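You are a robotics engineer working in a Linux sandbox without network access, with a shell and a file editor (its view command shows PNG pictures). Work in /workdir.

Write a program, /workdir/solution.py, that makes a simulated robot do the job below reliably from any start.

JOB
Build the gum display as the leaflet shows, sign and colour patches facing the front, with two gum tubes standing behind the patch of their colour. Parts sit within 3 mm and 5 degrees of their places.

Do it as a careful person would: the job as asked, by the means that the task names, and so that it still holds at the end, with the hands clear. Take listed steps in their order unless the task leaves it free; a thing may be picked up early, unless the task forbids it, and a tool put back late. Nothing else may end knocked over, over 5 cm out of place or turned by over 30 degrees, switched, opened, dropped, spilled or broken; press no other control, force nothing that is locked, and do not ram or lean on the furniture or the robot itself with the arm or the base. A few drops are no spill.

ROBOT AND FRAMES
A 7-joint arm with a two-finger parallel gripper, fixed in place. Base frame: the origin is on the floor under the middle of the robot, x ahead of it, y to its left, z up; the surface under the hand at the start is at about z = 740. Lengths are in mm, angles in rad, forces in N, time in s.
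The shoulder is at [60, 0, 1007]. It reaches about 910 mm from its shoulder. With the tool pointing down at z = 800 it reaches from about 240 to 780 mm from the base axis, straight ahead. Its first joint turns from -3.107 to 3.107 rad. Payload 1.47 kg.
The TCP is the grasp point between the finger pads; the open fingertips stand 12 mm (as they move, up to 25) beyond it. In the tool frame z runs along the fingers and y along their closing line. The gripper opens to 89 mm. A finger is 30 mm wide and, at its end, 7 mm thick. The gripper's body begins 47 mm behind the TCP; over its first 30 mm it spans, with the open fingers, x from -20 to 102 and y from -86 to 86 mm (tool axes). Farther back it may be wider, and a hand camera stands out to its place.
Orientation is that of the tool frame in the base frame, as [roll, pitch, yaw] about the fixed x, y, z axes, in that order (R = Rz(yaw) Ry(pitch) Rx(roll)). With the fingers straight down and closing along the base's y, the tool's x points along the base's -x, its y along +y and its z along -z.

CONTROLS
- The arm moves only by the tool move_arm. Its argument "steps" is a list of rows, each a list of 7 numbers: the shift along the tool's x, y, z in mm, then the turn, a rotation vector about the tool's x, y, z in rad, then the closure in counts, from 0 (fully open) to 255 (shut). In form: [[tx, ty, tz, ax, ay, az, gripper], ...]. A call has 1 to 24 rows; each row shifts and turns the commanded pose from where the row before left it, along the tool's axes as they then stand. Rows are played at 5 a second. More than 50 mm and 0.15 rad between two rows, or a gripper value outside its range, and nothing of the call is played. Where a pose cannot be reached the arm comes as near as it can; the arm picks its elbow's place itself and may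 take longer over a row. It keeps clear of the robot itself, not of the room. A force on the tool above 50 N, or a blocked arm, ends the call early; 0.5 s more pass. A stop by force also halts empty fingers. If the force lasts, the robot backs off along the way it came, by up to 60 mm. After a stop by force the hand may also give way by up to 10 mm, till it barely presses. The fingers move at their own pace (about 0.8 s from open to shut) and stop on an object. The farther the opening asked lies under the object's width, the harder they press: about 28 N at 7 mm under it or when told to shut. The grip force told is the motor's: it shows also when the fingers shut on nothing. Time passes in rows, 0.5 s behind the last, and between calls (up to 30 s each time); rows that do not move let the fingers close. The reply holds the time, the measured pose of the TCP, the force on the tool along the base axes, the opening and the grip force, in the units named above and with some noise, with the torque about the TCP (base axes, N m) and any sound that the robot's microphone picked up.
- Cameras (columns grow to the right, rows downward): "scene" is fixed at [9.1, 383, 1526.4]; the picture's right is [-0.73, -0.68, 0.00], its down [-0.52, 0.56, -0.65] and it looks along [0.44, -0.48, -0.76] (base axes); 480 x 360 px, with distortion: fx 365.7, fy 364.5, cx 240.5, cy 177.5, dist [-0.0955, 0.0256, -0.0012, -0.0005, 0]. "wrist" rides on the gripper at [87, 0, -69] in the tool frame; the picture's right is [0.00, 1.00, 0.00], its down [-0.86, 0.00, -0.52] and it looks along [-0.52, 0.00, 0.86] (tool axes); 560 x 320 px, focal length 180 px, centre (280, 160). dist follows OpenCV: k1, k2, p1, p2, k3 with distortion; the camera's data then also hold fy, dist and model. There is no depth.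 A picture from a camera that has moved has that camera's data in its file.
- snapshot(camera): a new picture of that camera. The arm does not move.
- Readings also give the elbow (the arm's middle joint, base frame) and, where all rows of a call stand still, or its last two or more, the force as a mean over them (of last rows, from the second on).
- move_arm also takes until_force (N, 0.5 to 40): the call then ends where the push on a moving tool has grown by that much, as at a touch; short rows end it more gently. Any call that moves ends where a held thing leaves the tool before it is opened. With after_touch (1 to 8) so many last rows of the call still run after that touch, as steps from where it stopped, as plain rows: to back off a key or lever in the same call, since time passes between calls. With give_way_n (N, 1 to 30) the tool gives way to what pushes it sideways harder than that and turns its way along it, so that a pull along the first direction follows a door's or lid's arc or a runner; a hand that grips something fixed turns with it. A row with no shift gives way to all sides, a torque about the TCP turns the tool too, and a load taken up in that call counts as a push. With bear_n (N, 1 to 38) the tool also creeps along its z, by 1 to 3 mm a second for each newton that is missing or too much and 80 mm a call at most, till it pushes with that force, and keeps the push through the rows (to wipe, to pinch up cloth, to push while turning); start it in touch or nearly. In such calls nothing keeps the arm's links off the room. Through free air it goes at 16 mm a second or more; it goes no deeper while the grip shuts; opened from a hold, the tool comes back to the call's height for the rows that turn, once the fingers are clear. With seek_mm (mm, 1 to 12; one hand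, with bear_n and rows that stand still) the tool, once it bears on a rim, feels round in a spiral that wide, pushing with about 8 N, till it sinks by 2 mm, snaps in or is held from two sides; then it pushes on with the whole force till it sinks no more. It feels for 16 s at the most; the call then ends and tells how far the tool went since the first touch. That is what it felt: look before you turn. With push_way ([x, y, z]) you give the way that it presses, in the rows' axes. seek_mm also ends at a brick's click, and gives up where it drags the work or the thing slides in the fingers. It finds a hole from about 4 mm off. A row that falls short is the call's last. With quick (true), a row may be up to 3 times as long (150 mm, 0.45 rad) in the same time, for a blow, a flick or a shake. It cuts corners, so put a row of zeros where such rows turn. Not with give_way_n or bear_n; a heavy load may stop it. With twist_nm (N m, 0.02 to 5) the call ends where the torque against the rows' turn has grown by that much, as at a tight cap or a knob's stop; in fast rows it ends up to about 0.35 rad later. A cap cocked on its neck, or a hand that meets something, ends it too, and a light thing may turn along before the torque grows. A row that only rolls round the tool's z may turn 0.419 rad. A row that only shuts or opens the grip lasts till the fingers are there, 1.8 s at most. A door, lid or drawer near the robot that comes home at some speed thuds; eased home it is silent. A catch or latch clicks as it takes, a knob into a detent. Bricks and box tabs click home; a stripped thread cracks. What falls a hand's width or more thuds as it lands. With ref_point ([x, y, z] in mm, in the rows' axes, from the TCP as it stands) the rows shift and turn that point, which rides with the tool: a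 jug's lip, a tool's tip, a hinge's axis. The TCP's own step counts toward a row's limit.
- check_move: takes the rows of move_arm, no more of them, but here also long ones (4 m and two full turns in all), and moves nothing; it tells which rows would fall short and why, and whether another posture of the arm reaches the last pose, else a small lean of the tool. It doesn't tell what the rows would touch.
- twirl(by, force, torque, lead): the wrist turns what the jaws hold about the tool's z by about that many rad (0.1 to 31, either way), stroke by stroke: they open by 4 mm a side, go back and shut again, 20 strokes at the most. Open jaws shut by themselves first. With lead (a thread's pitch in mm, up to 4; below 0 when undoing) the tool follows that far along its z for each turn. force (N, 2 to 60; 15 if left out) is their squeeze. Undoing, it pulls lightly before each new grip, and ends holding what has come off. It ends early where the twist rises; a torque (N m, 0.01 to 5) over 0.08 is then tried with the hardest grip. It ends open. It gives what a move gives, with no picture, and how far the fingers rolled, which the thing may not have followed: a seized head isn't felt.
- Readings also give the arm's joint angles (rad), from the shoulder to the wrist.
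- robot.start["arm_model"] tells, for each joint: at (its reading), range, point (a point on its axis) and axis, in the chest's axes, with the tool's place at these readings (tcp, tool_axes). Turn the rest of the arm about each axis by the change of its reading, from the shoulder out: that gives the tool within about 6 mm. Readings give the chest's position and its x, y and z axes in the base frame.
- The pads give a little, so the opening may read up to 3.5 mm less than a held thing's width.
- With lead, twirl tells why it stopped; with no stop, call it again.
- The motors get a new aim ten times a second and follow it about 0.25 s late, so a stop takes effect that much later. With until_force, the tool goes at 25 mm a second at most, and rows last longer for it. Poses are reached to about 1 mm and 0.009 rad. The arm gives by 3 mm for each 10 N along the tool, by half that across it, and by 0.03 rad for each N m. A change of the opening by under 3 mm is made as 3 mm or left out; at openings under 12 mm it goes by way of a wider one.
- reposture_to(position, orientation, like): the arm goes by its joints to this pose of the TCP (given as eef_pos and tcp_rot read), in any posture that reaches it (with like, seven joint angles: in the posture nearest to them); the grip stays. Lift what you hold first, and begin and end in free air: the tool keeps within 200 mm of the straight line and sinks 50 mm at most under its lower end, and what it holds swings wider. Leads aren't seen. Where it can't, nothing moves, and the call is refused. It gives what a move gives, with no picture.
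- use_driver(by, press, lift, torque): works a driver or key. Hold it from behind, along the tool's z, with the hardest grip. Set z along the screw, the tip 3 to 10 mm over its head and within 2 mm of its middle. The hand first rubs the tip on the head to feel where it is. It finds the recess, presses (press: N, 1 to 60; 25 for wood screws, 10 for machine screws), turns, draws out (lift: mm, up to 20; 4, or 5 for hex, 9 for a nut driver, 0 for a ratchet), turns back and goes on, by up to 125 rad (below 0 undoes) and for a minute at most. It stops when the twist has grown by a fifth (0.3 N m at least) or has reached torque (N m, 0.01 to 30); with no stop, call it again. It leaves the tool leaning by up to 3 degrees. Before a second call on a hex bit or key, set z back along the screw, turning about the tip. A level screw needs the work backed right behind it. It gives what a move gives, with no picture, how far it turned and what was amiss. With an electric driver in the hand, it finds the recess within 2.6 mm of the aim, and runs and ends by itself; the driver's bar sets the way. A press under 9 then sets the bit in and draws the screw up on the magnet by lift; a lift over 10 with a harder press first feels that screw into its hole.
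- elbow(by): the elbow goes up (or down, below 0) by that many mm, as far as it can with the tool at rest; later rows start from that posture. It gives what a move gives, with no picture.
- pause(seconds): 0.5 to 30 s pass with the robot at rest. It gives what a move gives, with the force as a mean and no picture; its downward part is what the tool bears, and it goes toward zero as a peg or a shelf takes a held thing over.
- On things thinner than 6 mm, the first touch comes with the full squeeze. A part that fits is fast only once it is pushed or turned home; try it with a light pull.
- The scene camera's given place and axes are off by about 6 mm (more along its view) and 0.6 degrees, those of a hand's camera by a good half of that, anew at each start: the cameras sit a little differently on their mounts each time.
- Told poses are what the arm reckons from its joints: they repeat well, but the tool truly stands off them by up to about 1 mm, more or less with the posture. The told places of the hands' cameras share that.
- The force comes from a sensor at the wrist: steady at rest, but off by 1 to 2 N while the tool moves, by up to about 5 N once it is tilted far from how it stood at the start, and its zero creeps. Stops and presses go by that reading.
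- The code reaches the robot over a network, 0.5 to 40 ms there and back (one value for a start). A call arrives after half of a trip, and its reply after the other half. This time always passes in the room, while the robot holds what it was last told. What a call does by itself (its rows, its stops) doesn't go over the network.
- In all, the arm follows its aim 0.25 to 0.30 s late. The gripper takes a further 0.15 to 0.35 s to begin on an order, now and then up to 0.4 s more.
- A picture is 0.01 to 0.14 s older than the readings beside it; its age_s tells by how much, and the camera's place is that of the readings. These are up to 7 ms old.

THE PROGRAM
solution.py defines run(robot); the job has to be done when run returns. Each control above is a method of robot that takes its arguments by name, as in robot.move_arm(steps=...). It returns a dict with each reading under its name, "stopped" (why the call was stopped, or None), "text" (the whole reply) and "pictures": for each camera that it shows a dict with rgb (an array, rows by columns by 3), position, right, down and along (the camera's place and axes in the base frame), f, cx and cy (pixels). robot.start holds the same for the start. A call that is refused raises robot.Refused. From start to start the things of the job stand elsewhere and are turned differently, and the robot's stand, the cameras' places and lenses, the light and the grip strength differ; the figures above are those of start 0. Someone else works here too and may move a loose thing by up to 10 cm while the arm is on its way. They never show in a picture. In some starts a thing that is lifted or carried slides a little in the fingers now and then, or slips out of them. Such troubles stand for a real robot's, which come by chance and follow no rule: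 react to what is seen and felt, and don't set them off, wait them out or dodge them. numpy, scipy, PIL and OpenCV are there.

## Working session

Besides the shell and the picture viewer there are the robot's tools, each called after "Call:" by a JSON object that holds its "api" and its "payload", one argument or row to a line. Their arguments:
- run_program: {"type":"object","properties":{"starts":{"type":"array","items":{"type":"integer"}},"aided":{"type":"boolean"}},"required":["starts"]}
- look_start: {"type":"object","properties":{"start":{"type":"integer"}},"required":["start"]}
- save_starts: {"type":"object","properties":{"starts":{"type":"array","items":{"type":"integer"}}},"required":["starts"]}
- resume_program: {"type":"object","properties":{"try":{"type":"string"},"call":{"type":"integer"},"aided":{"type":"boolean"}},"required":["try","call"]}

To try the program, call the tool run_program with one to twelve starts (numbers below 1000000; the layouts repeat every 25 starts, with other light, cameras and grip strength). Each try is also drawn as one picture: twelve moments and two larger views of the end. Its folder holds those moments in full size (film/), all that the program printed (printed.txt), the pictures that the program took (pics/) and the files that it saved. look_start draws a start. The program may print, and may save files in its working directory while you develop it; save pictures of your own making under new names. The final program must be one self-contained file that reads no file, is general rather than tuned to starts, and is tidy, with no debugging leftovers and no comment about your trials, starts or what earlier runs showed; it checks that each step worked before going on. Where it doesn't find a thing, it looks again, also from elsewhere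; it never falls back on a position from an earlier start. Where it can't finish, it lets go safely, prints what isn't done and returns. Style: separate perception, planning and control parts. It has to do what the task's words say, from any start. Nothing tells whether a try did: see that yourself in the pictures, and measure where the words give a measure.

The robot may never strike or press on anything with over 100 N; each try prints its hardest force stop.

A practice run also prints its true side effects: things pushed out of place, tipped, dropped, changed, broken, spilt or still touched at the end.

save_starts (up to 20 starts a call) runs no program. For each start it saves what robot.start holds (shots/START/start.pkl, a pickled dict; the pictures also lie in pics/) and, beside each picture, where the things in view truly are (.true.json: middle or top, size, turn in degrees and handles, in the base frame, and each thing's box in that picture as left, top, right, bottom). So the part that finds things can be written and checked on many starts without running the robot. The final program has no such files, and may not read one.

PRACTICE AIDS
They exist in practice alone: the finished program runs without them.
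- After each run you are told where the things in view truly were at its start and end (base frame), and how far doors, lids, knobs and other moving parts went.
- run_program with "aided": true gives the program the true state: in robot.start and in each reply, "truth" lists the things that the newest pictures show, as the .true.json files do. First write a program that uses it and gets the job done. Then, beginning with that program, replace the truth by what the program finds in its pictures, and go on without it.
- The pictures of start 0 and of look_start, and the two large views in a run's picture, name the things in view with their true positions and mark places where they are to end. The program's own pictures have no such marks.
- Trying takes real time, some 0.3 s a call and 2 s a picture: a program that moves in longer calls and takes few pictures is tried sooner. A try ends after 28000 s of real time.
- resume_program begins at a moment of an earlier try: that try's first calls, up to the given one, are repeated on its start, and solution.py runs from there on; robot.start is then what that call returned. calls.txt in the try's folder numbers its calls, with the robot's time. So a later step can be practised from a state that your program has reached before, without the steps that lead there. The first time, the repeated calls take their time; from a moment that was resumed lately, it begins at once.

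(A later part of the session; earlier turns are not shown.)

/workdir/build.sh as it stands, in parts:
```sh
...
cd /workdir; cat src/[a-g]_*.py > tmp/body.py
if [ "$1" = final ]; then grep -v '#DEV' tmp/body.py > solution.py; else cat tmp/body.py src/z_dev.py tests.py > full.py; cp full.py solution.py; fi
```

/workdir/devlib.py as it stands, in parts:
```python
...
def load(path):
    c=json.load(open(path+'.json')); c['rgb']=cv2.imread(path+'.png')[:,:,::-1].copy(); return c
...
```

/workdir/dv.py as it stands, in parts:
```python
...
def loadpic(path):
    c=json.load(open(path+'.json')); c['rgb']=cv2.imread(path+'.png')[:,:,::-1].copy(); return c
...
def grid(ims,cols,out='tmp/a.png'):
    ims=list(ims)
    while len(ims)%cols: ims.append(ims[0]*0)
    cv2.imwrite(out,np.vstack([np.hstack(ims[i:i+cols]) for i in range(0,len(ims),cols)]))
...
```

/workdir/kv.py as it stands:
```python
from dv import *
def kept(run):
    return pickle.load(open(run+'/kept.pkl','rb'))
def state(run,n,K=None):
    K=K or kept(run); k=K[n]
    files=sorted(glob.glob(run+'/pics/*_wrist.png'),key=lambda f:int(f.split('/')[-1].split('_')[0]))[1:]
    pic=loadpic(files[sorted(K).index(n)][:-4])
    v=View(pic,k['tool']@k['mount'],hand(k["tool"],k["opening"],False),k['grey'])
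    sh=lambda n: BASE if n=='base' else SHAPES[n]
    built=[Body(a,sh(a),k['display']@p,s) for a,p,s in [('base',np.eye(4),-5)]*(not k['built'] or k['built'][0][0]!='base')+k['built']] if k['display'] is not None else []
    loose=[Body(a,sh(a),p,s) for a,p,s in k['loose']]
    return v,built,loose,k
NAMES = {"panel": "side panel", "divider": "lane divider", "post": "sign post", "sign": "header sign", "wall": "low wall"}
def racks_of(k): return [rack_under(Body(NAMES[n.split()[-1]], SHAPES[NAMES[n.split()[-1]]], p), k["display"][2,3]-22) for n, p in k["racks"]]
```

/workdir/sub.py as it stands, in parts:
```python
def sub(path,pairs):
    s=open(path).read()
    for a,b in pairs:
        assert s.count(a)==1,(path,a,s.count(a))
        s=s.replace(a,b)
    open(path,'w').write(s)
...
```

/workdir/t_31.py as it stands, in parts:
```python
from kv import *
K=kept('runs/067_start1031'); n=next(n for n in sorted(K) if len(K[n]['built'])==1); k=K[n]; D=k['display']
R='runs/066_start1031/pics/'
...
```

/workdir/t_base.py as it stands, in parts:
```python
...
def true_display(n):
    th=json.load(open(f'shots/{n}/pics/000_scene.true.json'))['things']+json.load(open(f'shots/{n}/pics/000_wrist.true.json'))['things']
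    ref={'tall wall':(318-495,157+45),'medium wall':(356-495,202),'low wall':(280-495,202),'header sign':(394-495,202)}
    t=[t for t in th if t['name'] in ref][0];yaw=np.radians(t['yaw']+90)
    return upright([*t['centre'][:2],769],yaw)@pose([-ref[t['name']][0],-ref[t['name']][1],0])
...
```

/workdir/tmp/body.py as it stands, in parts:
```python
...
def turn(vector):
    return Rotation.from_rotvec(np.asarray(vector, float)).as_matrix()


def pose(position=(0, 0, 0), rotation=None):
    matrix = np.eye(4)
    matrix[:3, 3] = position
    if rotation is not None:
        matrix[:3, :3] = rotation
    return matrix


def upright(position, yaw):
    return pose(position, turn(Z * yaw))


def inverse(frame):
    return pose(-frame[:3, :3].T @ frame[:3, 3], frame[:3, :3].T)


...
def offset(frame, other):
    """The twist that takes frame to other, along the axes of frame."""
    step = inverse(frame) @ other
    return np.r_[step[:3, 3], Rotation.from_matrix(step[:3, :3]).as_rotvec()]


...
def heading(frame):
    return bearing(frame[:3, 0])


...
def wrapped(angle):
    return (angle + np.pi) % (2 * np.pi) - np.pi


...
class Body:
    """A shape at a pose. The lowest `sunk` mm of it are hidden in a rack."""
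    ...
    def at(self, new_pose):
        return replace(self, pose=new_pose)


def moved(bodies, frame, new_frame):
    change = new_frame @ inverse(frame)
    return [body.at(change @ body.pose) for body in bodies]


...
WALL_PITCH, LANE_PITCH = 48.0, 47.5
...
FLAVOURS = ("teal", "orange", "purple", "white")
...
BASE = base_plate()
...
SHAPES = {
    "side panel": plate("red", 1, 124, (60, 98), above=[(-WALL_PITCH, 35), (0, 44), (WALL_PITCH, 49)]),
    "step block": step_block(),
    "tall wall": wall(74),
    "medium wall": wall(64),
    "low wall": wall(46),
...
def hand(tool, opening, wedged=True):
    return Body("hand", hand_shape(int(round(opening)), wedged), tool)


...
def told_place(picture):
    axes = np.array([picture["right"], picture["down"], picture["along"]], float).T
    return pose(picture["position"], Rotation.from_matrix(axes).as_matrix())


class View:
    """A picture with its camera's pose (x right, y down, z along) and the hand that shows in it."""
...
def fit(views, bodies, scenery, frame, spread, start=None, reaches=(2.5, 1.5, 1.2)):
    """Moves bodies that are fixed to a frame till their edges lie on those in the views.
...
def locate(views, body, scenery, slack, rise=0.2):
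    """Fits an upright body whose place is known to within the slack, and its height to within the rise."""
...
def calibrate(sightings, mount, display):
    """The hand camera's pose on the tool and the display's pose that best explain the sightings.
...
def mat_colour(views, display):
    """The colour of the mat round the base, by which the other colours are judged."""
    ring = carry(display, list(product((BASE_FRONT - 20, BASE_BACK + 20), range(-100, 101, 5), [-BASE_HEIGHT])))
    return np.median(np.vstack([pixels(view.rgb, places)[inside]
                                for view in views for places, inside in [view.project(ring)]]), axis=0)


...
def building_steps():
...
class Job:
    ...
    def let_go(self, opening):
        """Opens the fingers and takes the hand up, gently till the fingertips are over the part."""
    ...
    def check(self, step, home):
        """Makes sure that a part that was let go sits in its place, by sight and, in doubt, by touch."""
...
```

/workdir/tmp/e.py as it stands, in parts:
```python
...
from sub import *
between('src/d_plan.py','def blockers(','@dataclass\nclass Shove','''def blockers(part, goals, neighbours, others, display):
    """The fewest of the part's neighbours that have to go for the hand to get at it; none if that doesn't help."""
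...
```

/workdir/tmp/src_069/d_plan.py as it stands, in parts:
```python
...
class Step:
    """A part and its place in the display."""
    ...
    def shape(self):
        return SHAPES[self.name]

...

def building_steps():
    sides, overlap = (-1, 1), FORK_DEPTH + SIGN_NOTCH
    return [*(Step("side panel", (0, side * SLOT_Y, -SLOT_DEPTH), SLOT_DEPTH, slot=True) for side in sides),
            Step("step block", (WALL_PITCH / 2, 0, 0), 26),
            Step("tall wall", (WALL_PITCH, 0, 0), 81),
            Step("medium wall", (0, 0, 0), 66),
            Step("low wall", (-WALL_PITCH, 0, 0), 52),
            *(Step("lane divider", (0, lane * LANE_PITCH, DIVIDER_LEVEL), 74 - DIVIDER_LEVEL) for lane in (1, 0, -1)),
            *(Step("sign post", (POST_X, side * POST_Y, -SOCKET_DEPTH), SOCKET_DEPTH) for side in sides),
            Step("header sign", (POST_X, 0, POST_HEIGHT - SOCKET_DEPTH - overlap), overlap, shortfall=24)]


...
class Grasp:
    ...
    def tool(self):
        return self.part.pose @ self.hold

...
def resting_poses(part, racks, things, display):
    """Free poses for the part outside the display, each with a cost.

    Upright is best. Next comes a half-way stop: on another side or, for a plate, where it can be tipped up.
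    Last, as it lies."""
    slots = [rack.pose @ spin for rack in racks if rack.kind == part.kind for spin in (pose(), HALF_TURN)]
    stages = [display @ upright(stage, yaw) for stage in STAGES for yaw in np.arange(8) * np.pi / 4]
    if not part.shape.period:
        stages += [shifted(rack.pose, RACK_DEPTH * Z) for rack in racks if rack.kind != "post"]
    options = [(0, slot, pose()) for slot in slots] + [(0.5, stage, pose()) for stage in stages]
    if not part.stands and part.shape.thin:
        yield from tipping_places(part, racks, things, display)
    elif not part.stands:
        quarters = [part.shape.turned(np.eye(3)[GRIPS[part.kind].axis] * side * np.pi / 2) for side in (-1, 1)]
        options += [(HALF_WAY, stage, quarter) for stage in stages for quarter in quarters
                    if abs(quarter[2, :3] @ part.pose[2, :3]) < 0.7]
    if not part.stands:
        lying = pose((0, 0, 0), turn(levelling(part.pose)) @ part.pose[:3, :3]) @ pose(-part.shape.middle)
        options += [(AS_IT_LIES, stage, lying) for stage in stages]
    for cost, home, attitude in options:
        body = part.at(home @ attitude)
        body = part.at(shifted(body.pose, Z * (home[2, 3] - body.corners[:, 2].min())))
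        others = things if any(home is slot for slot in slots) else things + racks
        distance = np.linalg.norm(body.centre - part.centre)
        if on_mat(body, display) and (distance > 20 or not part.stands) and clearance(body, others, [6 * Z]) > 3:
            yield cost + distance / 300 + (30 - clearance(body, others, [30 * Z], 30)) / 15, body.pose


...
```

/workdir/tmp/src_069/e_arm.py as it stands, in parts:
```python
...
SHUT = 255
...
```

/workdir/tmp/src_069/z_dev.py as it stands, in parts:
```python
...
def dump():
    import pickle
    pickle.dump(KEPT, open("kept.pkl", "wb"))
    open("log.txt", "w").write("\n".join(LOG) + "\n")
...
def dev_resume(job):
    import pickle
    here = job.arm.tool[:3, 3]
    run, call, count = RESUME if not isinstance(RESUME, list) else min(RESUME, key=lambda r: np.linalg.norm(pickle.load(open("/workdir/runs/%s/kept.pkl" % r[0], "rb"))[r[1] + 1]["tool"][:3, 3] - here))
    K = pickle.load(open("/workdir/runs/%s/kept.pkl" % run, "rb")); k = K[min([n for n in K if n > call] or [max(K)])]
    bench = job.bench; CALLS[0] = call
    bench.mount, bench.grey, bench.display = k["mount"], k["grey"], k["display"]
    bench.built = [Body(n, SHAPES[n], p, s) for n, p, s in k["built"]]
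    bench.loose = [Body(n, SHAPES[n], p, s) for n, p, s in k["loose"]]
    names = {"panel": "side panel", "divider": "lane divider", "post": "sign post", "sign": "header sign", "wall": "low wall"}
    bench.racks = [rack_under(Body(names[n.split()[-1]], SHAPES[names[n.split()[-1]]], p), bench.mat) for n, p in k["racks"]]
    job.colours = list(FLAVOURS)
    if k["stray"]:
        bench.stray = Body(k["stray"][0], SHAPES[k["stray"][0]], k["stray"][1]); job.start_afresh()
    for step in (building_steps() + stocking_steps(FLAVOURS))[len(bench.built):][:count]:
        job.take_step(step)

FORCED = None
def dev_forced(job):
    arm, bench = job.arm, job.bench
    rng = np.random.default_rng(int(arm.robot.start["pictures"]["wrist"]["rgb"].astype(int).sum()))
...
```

View /workdir/tmp/a.png

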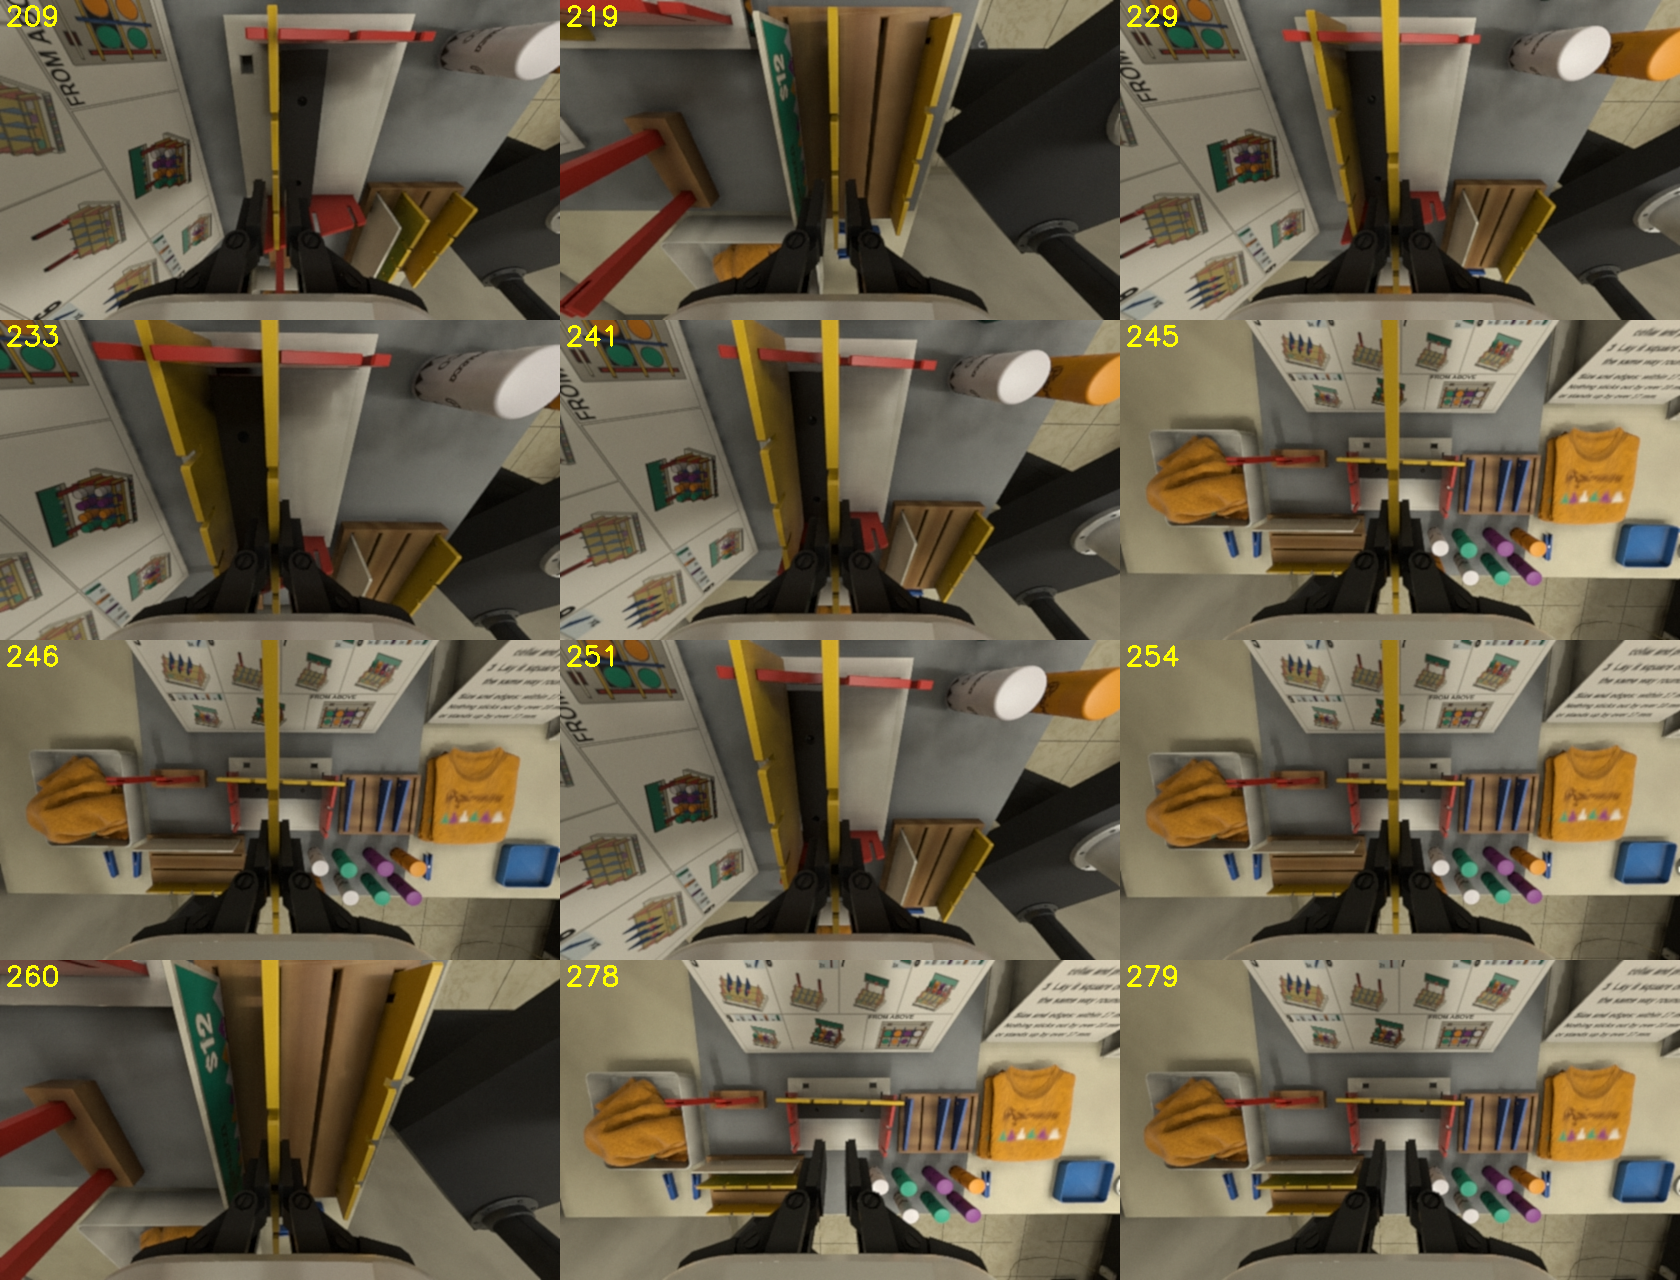

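```bash
cd /workdir && export OMP_NUM_THREADS=1 OPENBLAS_NUM_THREADS=1 && cat > t_38.py <<'E'
from kv import *
R='runs/069_start1038/pics/'
K=kept('runs/067_start1031'); told=K[min(K)]['mount']
p=loadpic(R+'000_wrist'); print(p.keys())
def raw(n): p=loadpic(R+n+'_wrist'); return p,told_place(p)@inverse(told)
def view(n,mount,op,grey=None): p,t=raw(n); return View(p,t@mount,hand(t,op,False),grey)
base=Body('base',BASE,pose(),-5); rough=upright((523,247,770),np.pi/4); S=[];V=[]
for n in '012 015 019 022 026 029'.split():
    v=view(n,told,88.8); near=locate([v],base.at(rough),[],9,4).pose
    seen=fit([v],[base.at(near)],[],near,np.repeat([10,.03],3)); print(n,seen.support)
    if seen.support>.6: S.append((v.hand.pose,seen)); V.append(v)
grey=mat_colour(V,rough); mount,D=calibrate(S,told,rough); print(D[:3,3],np.degrees(heading(D)),offset(told,mount))
pickle.dump((told,mount,grey,D),open('tmp/s38.pkl','wb'))
steps=building_steps()
for n in '196 200 209 229 233 241 251 260'.split():
    p,t=raw(n); print(n,'tool',offset(D,t)[:3],'axes z',t[:3,2]@D[:3,:3]*1e3,'y',t[:3,1]@D[:3,:3]*1e3)
for n,nb in (('196',3),('200',3),('209',4),('229',4),('233',4),('241',4),('278',4)):
    v=view(n,mount,5 if n not in('209','278') else 13,grey); B=moved([base]+[s.body for s in steps[:nb]],pose(),D)
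    for i,b in enumerate(B):
        r=fit([v],[b],[x for x in B if x is not b],b.pose,(3,3,3,.02,.02,.02),reaches=(5,3,1.5))
        print('  ',n,b.name,offset(b.pose,r.pose)*[1,1,1,1e3,1e3,1e3],round(r.support,2),r.count)
E
python3 t_38.py 2>&1 | cut -c1-150
```

```text
dict_keys(['position', 'right', 'down', 'along', 'f', 'cx', 'cy', 'age_s', 'rgb'])
012 0.8780078572597807
015 0.9729567112238593
019 0.8394761029411765
022 0.9766734279918864
026 0.9257495994506753
029 0.9097368030370512
[521.78 248.49 772.94] 45.15184064616812 [ 2.55  0.19 -4.48 -0.01  0.    0.  ]
196 tool [ 48.65   0.93 156.44] axes z [  -1.86    4.14 -999.99] y [-1000.      -2.52     1.85]
200 tool [ 48.43   1.01 163.84] axes z [  -1.79    4.23 -999.99] y [-999.99   -2.62    1.78]
209 tool [ 48.63   1.45 122.57] axes z [  -1.91    3.43 -999.99] y [-999.98    5.28    1.93]
229 tool [  0.9    0.97 132.11] axes z [    0.35     1.69 -1000.  ] y [-1000.      -1.32    -0.35]
233 tool [-0.11 -1.77 87.74] axes z [   3.75   -0.19 -999.99] y [-999.96   -8.45   -3.75]
241 tool [  0.49   0.22 131.72] axes z [   1.61    4.12 -999.99] y [-999.92  -12.71   -1.66]
251 tool [ -0.06   1.44 132.36] axes z [  -7.22    2.33 -999.97] y [-999.97   -1.45    7.22]
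260 tool [-137.67  203.24   63.1 ] axes z [  -5.16    3.77 -999.98] y [-999.93  -10.41    5.12]
   196 base [-0.09  0.02  0.23  2.65  7.78  0.21] 0.89 140
   196 side panel [ 0.38 -0.07  1.91  3.45 -1.43 -3.27] 0.84 57
   196 side panel [ -0.72  -2.55   4.18 -23.42  10.92  19.18] 0.48 19
   196 step block [ 0.54  0.12 -0.18 -3.73 -1.55  0.4 ] 0.68 77
   200 base [-0.23  0.17  0.04  2.    7.13  0.05] 0.89 142
   200 side panel [ 0.25  0.06  2.14  2.63 -3.26 -1.46] 0.81 52
   200 side panel [-2.81  1.05  2.33 -4.19 13.61 -5.9 ] 0.35 12
   200 step block [  0.7   -0.04   0.35 -12.82   2.07   6.19] 0.92 101
   209 base [-0.13  0.06 -0.07  2.43  6.18  1.  ] 0.95 172
   209 side panel [ -0.52  -2.25   0.56 -24.95   8.42  -9.46] 0.82 108
   209 side panel [-0.51 -0.45  2.97 10.16 16.1  -3.7 ] 0.54 22
   209 step block [ 0.38  0.21  0.24  7.95 -6.7   0.24] 0.6 79
   209 tall wall [-0.2   0.19 -0.34 -0.43  2.99  2.56] 0.8 102
   229 base [ 0.09  0.12 -0.14 -0.95  4.07 -0.09] 0.93 133
   229 side panel [-0.81 -0.01  0.35  4.44 21.9   3.71] 0.8 77
   229 side panel [-0.19  1.73  1.67  2.35 -2.55 -0.69] 0.59 10
   229 step block [ 0.3   0.79 -1.48  9.72 -3.1  11.43] 0.52 66
   229 tall wall [  1.68   1.04   0.56  11.18 -17.67   4.75] 0.77 115
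   233 base [-0.24  0.01  0.1   3.96 -0.84  1.02] 0.93 104
   233 side panel [ 0.38  0.68  1.38 26.66  5.47  8.35] 0.7 150
   233 side panel [ 1.19 -0.29 -0.    1.03  3.91  0.32] 0.23 4
   233 step block [ 1.27  0.46 -1.31  2.3   4.56 -7.88] 0.41 37
   233 tall wall [  2.21  -0.97   0.04  -6.98 -20.78  -2.91] 0.81 142
   241 base [ 0.97  0.5   2.66 25.3   8.62 -3.76] 0.83 131
   241 side panel [  3.11  -0.67   3.87 -10.88 -43.5  -29.84] 0.62 96
   241 side panel [  0.83  -0.74  -3.92   3.79 -24.51   2.34] 0.29 9
   241 step block [ 0.22  1.17 -0.83 11.42  7.55 -9.84] 0.58 70
   241 tall wall [  1.82   1.02   1.7    4.8    8.   -15.05] 0.27 58
   278 base [-0.8   0.93  0.1  -1.71  8.75  2.79] 0.89 52
   278 side panel [ -6.13  -2.77   0.05   5.34 -14.75   2.26] 0.7 19
   278 side panel [ -1.23   1.2   -0.6    7.83  -3.37 -20.19] 0.78 19
   278 step block [ 0.18  0.59  0.12 -0.72 -0.71 -9.86] 0.92 55
   278 tall wall [ -1.31   0.1    0.02  -1.17  -3.71 -25.49] 0.44 19
```

```bash
cd /workdir && export OMP_NUM_THREADS=1 OPENBLAS_NUM_THREADS=1 && cat > t_38b.py <<'E'
from kv import *
R='runs/069_start1038/pics/'
told,mount,grey,D=pickle.load(open('tmp/s38.pkl','rb'))
def raw(n): p=loadpic(R+n+'_wrist'); return p,told_place(p)@inverse(told)
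def view(n,op=5): p,t=raw(n); return View(p,t@mount,hand(t,op,False),grey)
steps=building_steps(); base=Body('base',BASE,pose(),-5); B=moved([base]+[s.body for s in steps[:4]],pose(),D)
ims=[]
for n,h in (('229',74),('233',29.6),('241',74)):
    v=view(n); w=Body('medium wall',SHAPES['medium wall'],D@pose((0.5,0,h)))
    r=fit([v],[w],B,w.pose,(2,3,2,.03,.02,.02),reaches=(6,4,2.5,1.5)); print(n,offset(D,r.pose)*[1,1,1,1e3,1e3,1e3],r.support,r.count)
    im=cv2.imread(R+n+'_wrist.png')[:200,170:390]; ims.append(cv2.resize(np.uint8(255*(im/255)**.7),None,fx=2.5,fy=2.5,interpolation=cv2.INTER_CUBIC))
for n in ('219','223','209'):
    im=cv2.imread(R+n+'_wrist.png')[:200,170:390]; ims.append(cv2.resize(np.uint8(255*(im/255)**.7),None,fx=2.5,fy=2.5,interpolation=cv2.INTER_CUBIC))
grid(ims,3)
for n in '219 223'.split(): p,t=raw(n); print(n,'tool',offset(D,t)[:3],'axes z',t[:3,2]@D[:3,:3]*1e3,'y',t[:3,1]@D[:3,:3]*1e3)
E
python3 t_38b.py 2>&1 | cut -c1-150; grep -h -A14 "===== medium wall" runs/067_start1031/log.txt | cut -c1-170; for r in runs/06[34]_*; do awk '/===== (tall|medium|low) wall/{w=$2} /===== (lane|sign|header)/{w=""} w&&/   gap|SEEK/{print w,$0}' $r/log.txt; done | awk '{g=($2=="SEEK")?$4:$3} g>2.5||$2=="SEEK"' | cut -c1-150
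```

```text
229 [ 1.05 -1.18 75.36 -7.82 -8.92 -0.9 ] 0.8887362637362637 99
233 [  0.72  -1.67  25.86 -46.58  -9.12   0.02] 0.6637931034482758 95
241 [ 0.89 -3.39 75.99  4.42 -9.91  8.27] 0.8464285714285715 99
219 tool [-138.61  202.56   94.18] axes z [   -0.28     1.31 -1000.  ] y [-1000.      -1.4      0.27]
223 tool [-138.56  202.45   39.21] axes z [    1.67     0.48 -1000.  ] y [-1000.      -0.23    -1.67]
===== medium wall [0 0 0] call 169
grasp 171 [ 0.    0.   58.62] width 5.0 from [ 0. -0. -1.] to [ 0.  0. -1.] [0. 0. 1.] [5.68 4.23]
   snap 173
   see medium wall [ 0.28 -0.25  0.01  0.08 -0.26  1.66] 0.93 148 149 [0.88 0.99 0.99]
   at grasp [ 0.49 -0.02  0.77 -0.24  2.78  2.18]
   closed 4.8 27.1 [0.0, 0.1, 0.0]
   snap 177
   held [ 0.    0.11  0.02 -0.27 -0.04  2.66] 0.8 104
   snap 182
   slide 18.0 0.64 0.83
   snap 185
   slide 18.0 0.62 0.77
   display [-0.55 -0.05  0.  ] 1.59 0.71 346
   held [-0.   -0.37 -0.01 -0.07 -0.11 -2.85] 0.77 108
   line up 0.68
medium    gap 31.94 [-1.0, -3.0, 1.6] [  0.85  -0.14 -31.94  -4.66  -0.55  -5.73]
medium    SEEK gap 0.04 [-0.8, -0.7, 0.7] [ 0.74 -0.75 -0.04  7.51 16.49  5.16]
low    gap 4.41 [0.4, 0.0, 0.1] [-0.18 -0.5  -4.41  0.34  1.72  0.11]
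```

View /workdir/tmp/a.png

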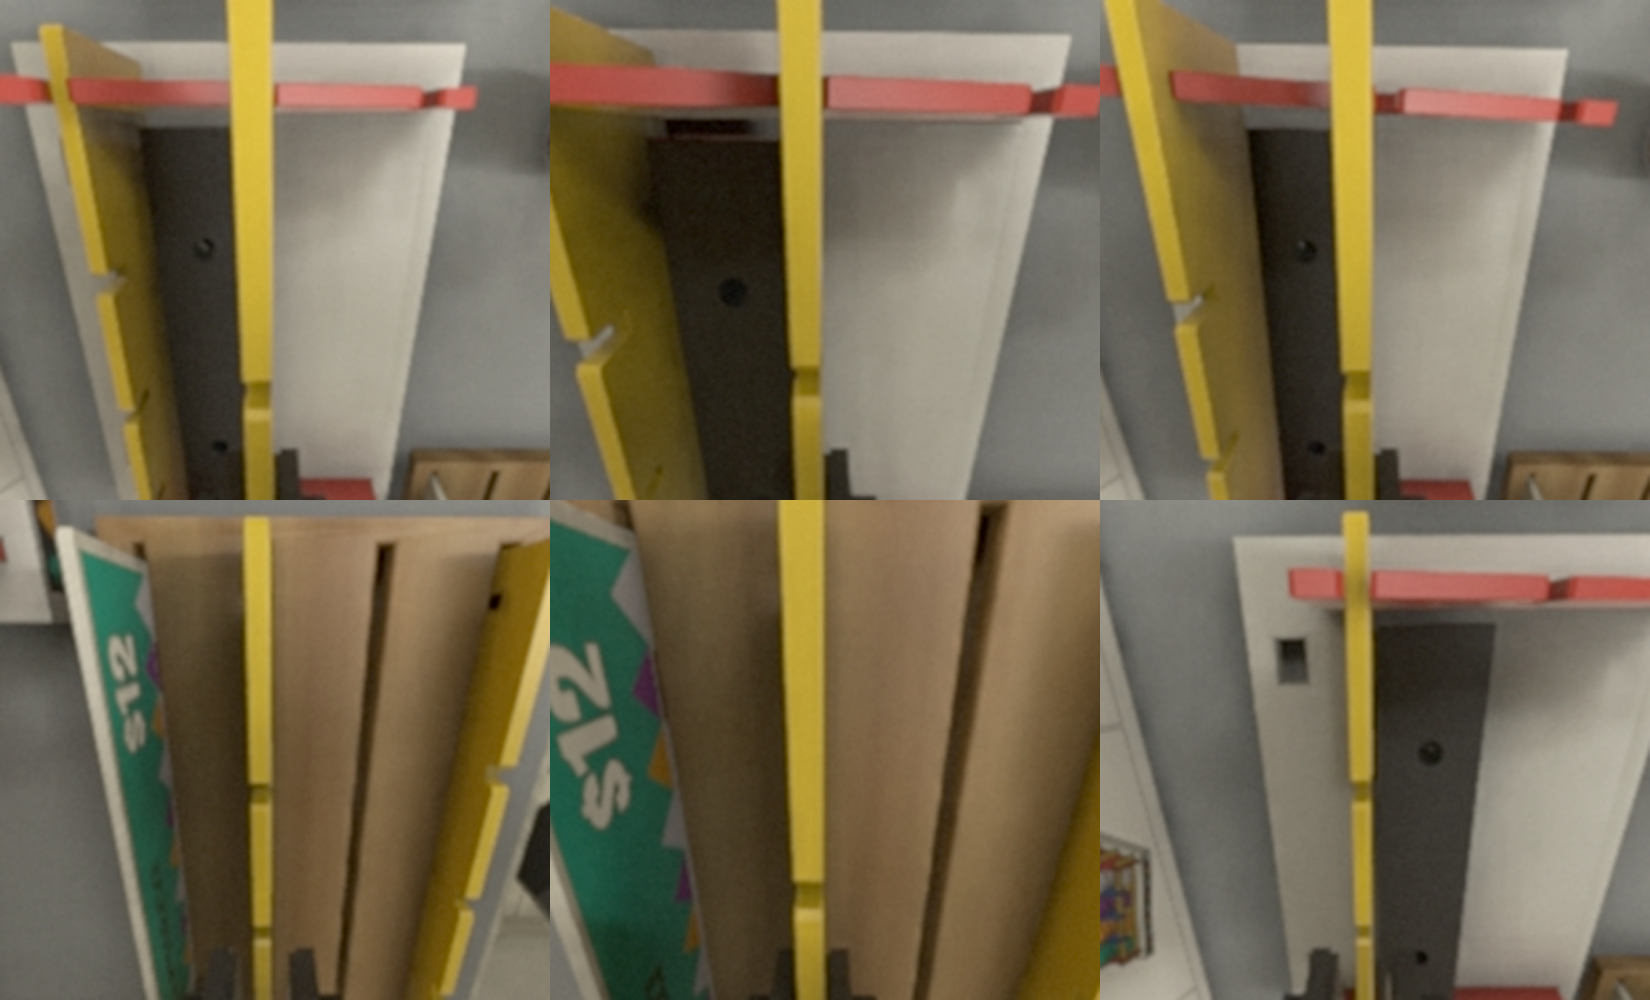

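```bash
cd /workdir && export OMP_NUM_THREADS=1 OPENBLAS_NUM_THREADS=1 && sed -n '/^class Arm/,/def rows/p' src/e_arm.py | head -40 && python3 - <<'E'
from sub import *
sub('src/d_plan.py',[('''            Step("tall wall", (WALL_PITCH, 0, 0), 81),
            Step("medium wall", (0, 0, 0), 66),
            Step("low wall", (-WALL_PITCH, 0, 0), 52),
''','''            Step("tall wall", (WALL_PITCH, 0, 0), 81, shortfall=44),
            Step("medium wall", (0, 0, 0), 66, shortfall=34),
            Step("low wall", (-WALL_PITCH, 0, 0), 52, shortfall=29),
'''),
('''def building_steps():
''','''def building_steps():
    """A wall that sticks in the panels' notches is let go and pressed home: pulled back, it may lift the panels."""
'''),
('''    Upright is best. Next comes a half-way stop: on another side or, for a plate, where it can be tipped up.
    Last, as it lies."""''','''    Upright is best, and a lopsided part turned as in the display, since the wrist can't give it half a turn.
    Next comes a half-way stop: on another side or, for a plate, where it can be tipped up. Last, as it lies."""'''),
('''    options = [(0, slot, pose()) for slot in slots] + [(0.5, stage, pose()) for stage in stages]
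''','''    per_turn = 2.5 * (part.shape.period > np.pi)
    options = [(cost + per_turn * abs(wrapped(heading(home) - heading(display))), home, pose())
               for cost, homes in ((0, slots), (0.5, stages)) for home in homes]
''')])
s=open('src/z_dev.py').read()
s=s.replace('''    job.colours = list(FLAVOURS)
''','''    job.colours = list(FLAVOURS)
    if k.get("jam"):
        step = building_steps()[len(bench.built)]; arm = job.arm
        hold = pose((0, 0, 58.6), inverse(bench.display)[:3, :3] @ arm.tool[:3, :3])
        bench.held = job.gripped = Body(step.name, step.shape, inverse(hold))
        job.grasp = Grasp(Body(step.name, step.shape, bench.display @ step.goal), hold, 5, 30, 4, 4)
        arm.closure, arm.grip_width = SHUT, 5.0
        job.let_go(job.grasp.release); job.check(step, False); bench.stray = None; bench.built.append(step.body)
''')
open('src/z_dev.py','w').write(s)
E
mkdir -p runs/fake38; python3 - <<'E'
from kv import *
told,mount,grey,D=pickle.load(open('tmp/s38.pkl','rb'))
K=kept('runs/064_start1013'); k=next(K[n] for n in sorted(K) if len(K[n]['built'])==4 and K[n]['held'])
print(k['display'][:3,3],D[:3,3],[n for n,_,_ in k['loose']])
pickle.dump({203:dict(k,mount=mount,grey=grey,display=D,jam=True,stray=None)},open('runs/fake38/kept.pkl','wb'))
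E
echo 'TESTS = []
RESUME = ("fake38", 202, 1)' > tests.py && ./build.sh
```

```text
class Arm:
    """Moves the tool along paths of poses and keeps track of what it was told."""

    def __init__(self, robot):
        self.robot = robot
        self.reading = robot.start
        self.aim = self.tool
        self.closure = closure_for(self.opening)
        self.grip_width = 0.0  # of what the fingers hold

    @property
    def tool(self):
        return pose(self.reading["eef_pos"], Rotation.from_euler("xyz", self.reading["tcp_rot"]).as_matrix())

    @property
    def opening(self):
        return self.reading["gripper_width"]

    def order(self, control, **arguments):
        try:
            return control(**arguments)
        except self.robot.Refused as refusal:
            raise Setback(f"the robot refused an order: {refusal}") from refusal

    def rows(self, path):
[522.83 248.18 771.46] [521.78 248.49 772.94] ['sign post', 'sign post', 'teal gum tube', 'orange gum tube', 'purple gum tube', 'white gum tube', 'teal gum tube', 'orange gum tube', 'purple gum tube', 'white gum tube', 'header sign', 'lane divider', 'lane divider', 'lane divider', 'low wall']
```

Call:
{"api": "resume_program", "payload": {
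  "try": "069_start1038",
  "call": 202,
  "aided": true
}}

```text
start 1038: the program ran to its end; ended at 316 s after 12 calls; force stops 0; side effects: none; picture: runs/070_start1038/film.png
truly, at the start (base frame, mm): side panel middle [648.0, 104.0, 802.0], turned -45.0 degrees; side panel middle [729.0, 23.0, 802.0], turned -45.0 degrees; step block middle [338.0, 386.0, 763.0], turned -45.0 degrees; low wall middle [228.0, 238.0, 776.0], turned -45.0 degrees; medium wall middle [282.0, 292.0, 785.0], turned -45.0 degrees; tall wall middle [255.0, 265.0, 790.0], turned -45.0 degrees; lane divider middle [622.0, 131.0, 777.0], turned -45.0 degrees; lane divider middle [675.0, 77.0, 777.0], turned -45.0 degrees; lane divider middle [702.0, 50.0, 777.0], turned -45.0 degrees; sign post middle [364.0, 470.0, 820.0], turned -45.0 degrees; sign post middle [421.0, 414.0, 820.0], turned -45.0 degrees; header sign middle [309.0, 319.0, 789.0], turned -45.0 degrees; teal gum tube middle [526.0, 45.0, 787.0], turned 136.0 degrees; teal gum tube middle [535.0, -54.0, 787.0], turned -61.0 degrees; orange gum tube middle [631.0, -54.0, 787.0], turned 24.0 degrees; orange gum tube middle [438.0, 43.0, 787.0], turned -95.0 degrees
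truly, at the end (base frame, mm): side panel middle [591.0, 180.0, 806.0], turned -45.0 degrees; side panel middle [457.0, 314.0, 806.0], turned -45.0 degrees; step block middle [539.0, 265.0, 785.0], turned -45.0 degrees; low wall middle [228.0, 238.0, 776.0], turned -45.0 degrees; medium wall middle [524.0, 246.0, 833.0], turned -44.0 degrees; tall wall middle [558.0, 281.0, 808.0], turned -45.0 degrees; lane divider middle [621.0, 131.0, 777.0], turned -45.0 degrees; lane divider middle [675.0, 77.0, 777.0], turned -45.0 degrees; lane divider middle [702.0, 50.0, 777.0], turned -45.0 degrees; sign post middle [364.0, 470.0, 820.0], turned -45.0 degrees; sign post middle [421.0, 414.0, 820.0], turned -45.0 degrees; header sign middle [309.0, 319.0, 789.0], turned -45.0 degrees; teal gum tube middle [526.0, 45.0, 787.0], turned 136.0 degrees; teal gum tube middle [535.0, -54.0, 787.0], turned -61.0 degrees; orange gum tube middle [631.0, -54.0, 787.0], turned 24.0 degrees; orange gum tube middle [438.0, 42.0, 787.0], turned -95.0 degrees
Stopped: it does not sit in its place.
Not in place: medium wall, low wall, lane divider, lane divider, lane divider, sign post, sign post, header sign, teal gum tube, orange gum tube, purple gum tube, white gum tube, teal gum tube, orange gum tube, purple gum tube, white gum tube.
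```

```bash
cd /workdir; cut -c1-170 runs/070_start1038/log.txt | head -40
```

```text
   opened 13 12.8 [ 0.03  0.34  0.49  1.98 -0.21  0.87  1.41]
move error [ 1.98  0.14  0.    4.   -0.   -2.  ]
   snap 207
   display [-0.91 -2.12 -0.  ] 4.13 0.87 372
   placed [ 0.03 -0.21 -0.01  1.5  -0.12  5.03] 0.41 59 [0.62 0.22 0.59]
   stopped: 210 stopped in row 17: touch [523.2 246.6 890.3] [-0.6, 1.0, 1.6] 0.0
   PRESS True 29.01
move error [ 0.62 -0.43 -1.06  0.41 -0.    3.62]
Traceback (most recent call last):
  File "solution.py", line 2779, in run
    job.run()
    ~~~~~~~^^
  File "solution.py", line 2302, in run
    if RESUME: return dev_resume(self)  #DEV
                      ~~~~~~~~~~^^^^^^
  File "solution.py", line 2874, in dev_resume
    job.let_go(job.grasp.release); job.check(step, False); bench.stray = None; bench.built.append(step.body)
                                   ~~~~~~~~~^^^^^^^^^^^^^
  File "solution.py", line 2717, in check
    raise Setback("it does not sit in its place")
<run_path>.Setback: it does not sit in its place
```

```bash
cd /workdir; ls src; wc -l src/*.py; cat tests.py; cat src/z_dev.py
```

```text
a_model.py
b_edges.py
c_find.py
d_plan.py
e_arm.py
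f_bench.py
g_job.py
z_dev.py
   516 src/a_model.py
   293 src/b_edges.py
   366 src/c_find.py
   620 src/d_plan.py
   182 src/e_arm.py
   300 src/f_bench.py
   511 src/g_job.py
   115 src/z_dev.py
  2903 total
TESTS = []
RESUME = ("fake38", 202, 1)


np.set_printoptions(precision=2, suppress=True, linewidth=200)
CALLS = [0]
KEPT = {}
SHARES = np.zeros(3)
LOG = []
TRUTH = [None]
def note(*items):
    LOG.append(" ".join(str(round(float(i), 2) if isinstance(i, (float, np.floating)) else i) for i in items))
class counted:
    def __init__(self, robot):
        self.robot = robot
        if RESUME: self.start = {**robot.start, "pictures": robot.snapshot(camera="wrist")["pictures"]}
    def __getattr__(self, name):
        thing = getattr(self.robot, name)
        if callable(thing) and name[0].islower():
            def call(**kw):
                CALLS[0] += 1
                reply = thing(**kw)
                if name == "snapshot": TRUTH[0] = reply.get("truth")
                return reply
            return call
        return thing
def log_reading(arm):
    r = arm.reading
    if any(w in r["text"].lower() for w in ("heard", "thud", "sound", "click")): note("SOUND", CALLS[0], r["text"][-300:].replace("\n", " | "))
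    if not r["stopped"] and "short" in r["text"]: note("   TEXT", CALLS[0], r["text"][:500].replace("\n", " | "))
    if r["stopped"]:
        why = r["stopped"].replace("the force on the tool changed by as much as was asked", "touch").split("; the commanded")[0]
        note("   stopped:", CALLS[0], why[:160], arm.tool[:3, 3], r["force"], arm.opening)
def keep(bench):
    note("   snap", CALLS[0])
    KEPT[CALLS[0]] = dict(tool=bench.arm.tool, mount=bench.mount, opening=bench.arm.opening, grey=bench.grey, display=bench.display, truth=TRUTH[0],
                          built=[(b.name, b.pose, b.sunk) for b in bench.built], loose=[(b.name, b.pose, b.sunk) for b in bench.loose],
                          racks=[(b.name, b.pose) for b in bench.racks], stray=bench.stray and (bench.stray.name, bench.stray.pose), held=bench.held and (bench.held.name, bench.held.pose))
def dump():
    import pickle
    pickle.dump(KEPT, open("kept.pkl", "wb"))
    open("log.txt", "w").write("\n".join(LOG) + "\n")
class Done(Exception): pass
def dev_tests(job):
    arm, bench = job.arm, job.bench
    steps = building_steps() + stocking_steps(FLAVOURS)
    for name, point, roll, yaw in TESTS:
        step = next(s for s in steps if s.name == name)
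        first = [True]
        def insert(step):
            if first[0]:
                first[0] = False
                frame = bench.display @ upright(np.array(point) - BASE_HEIGHT * Z, yaw) @ pose((0, 0, 0), turn(np.array(roll)))
                bench.travel(job.seat(frame))
                arm.open_to(FULL_OPENING); arm.rest(4)
                arm.grip_width = 0.0; raise Setback("TEST DROP")
            job.set_down(job.grasp.part.pose)
            bench.find_stray()
            raise Done()
        job.insert = insert
        try:
            job.take_step(step)
        except Done:
            print("RECOVERED", name, CALLS[0])
        except Trouble as trouble:
            print("FAILED", name, trouble, CALLS[0]); job.stand_down(); bench.stray = None
        dump()
class Done(Exception): pass
RESUME = None
def dev_resume(job):
    import pickle
    here = job.arm.tool[:3, 3]
    run, call, count = RESUME if not isinstance(RESUME, list) else min(RESUME, key=lambda r: np.linalg.norm(pickle.load(open("/workdir/runs/%s/kept.pkl" % r[0], "rb"))[r[1] + 1]["tool"][:3, 3] - here))
    K = pickle.load(open("/workdir/runs/%s/kept.pkl" % run, "rb")); k = K[min([n for n in K if n > call] or [max(K)])]
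    bench = job.bench; CALLS[0] = call
    bench.mount, bench.grey, bench.display = k["mount"], k["grey"], k["display"]
    bench.built = [Body(n, SHAPES[n], p, s) for n, p, s in k["built"]]
    bench.loose = [Body(n, SHAPES[n], p, s) for n, p, s in k["loose"]]
    names = {"panel": "side panel", "divider": "lane divider", "post": "sign post", "sign": "header sign", "wall": "low wall"}
    bench.racks = [rack_under(Body(names[n.split()[-1]], SHAPES[names[n.split()[-1]]], p), bench.mat) for n, p in k["racks"]]
    job.colours = list(FLAVOURS)
    if k.get("jam"):
        step = building_steps()[len(bench.built)]; arm = job.arm
        hold = pose((0, 0, 58.6), inverse(bench.display)[:3, :3] @ arm.tool[:3, :3])
        bench.held = job.gripped = Body(step.name, step.shape, inverse(hold))
        job.grasp = Grasp(Body(step.name, step.shape, bench.display @ step.goal), hold, 5, 30, 4, 4)
        arm.closure, arm.grip_width = SHUT, 5.0
        job.let_go(job.grasp.release); job.check(step, False); bench.stray = None; bench.built.append(step.body)
    if k["stray"]:
        bench.stray = Body(k["stray"][0], SHAPES[k["stray"][0]], k["stray"][1]); job.start_afresh()
    for step in (building_steps() + stocking_steps(FLAVOURS))[len(bench.built):][:count]:
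        job.take_step(step)

FORCED = None
def dev_forced(job):
    arm, bench = job.arm, job.bench
    rng = np.random.default_rng(int(arm.robot.start["pictures"]["wrist"]["rgb"].astype(int).sum()))
    chosen = list(FORCED) if isinstance(FORCED, list) else list(rng.choice(12, FORCED[0], replace=False)) + list(12 + rng.choice(8, FORCED[1], replace=False))
    take_step = job.take_step
    def limited(step):
        if isinstance(FORCED, list) and len(bench.built) > max(FORCED): raise Trouble("TEST OVER")
        take_step(step)
    job.take_step = limited
    original = job.hover
    def hover(goal, height):
        if len(bench.built) in chosen:
            chosen.remove(len(bench.built))
            path = arm.path(tuple(bench.way_to(arm.aim, shifted(job.seat(goal), (height + 22) * Z), bench.held)), 42.0)
            k = int(rng.integers(0, len(path) - 2)); first = max(0, k - 15)
            if first: arm.play(path[:first])
            rows, poses = arm.rows(path[first:k + 3])
            for row in rows[k - first:]: row[6] = closure_for(arm.grip_width + 8)
            arm.reading = arm.robot.move_arm(steps=rows); arm.aim = arm.tool; arm.grip_width = 0.0
            arm.rest(3)
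            raise Setback("TEST DROP")
        return original(goal, height)
    job.hover = hover
```

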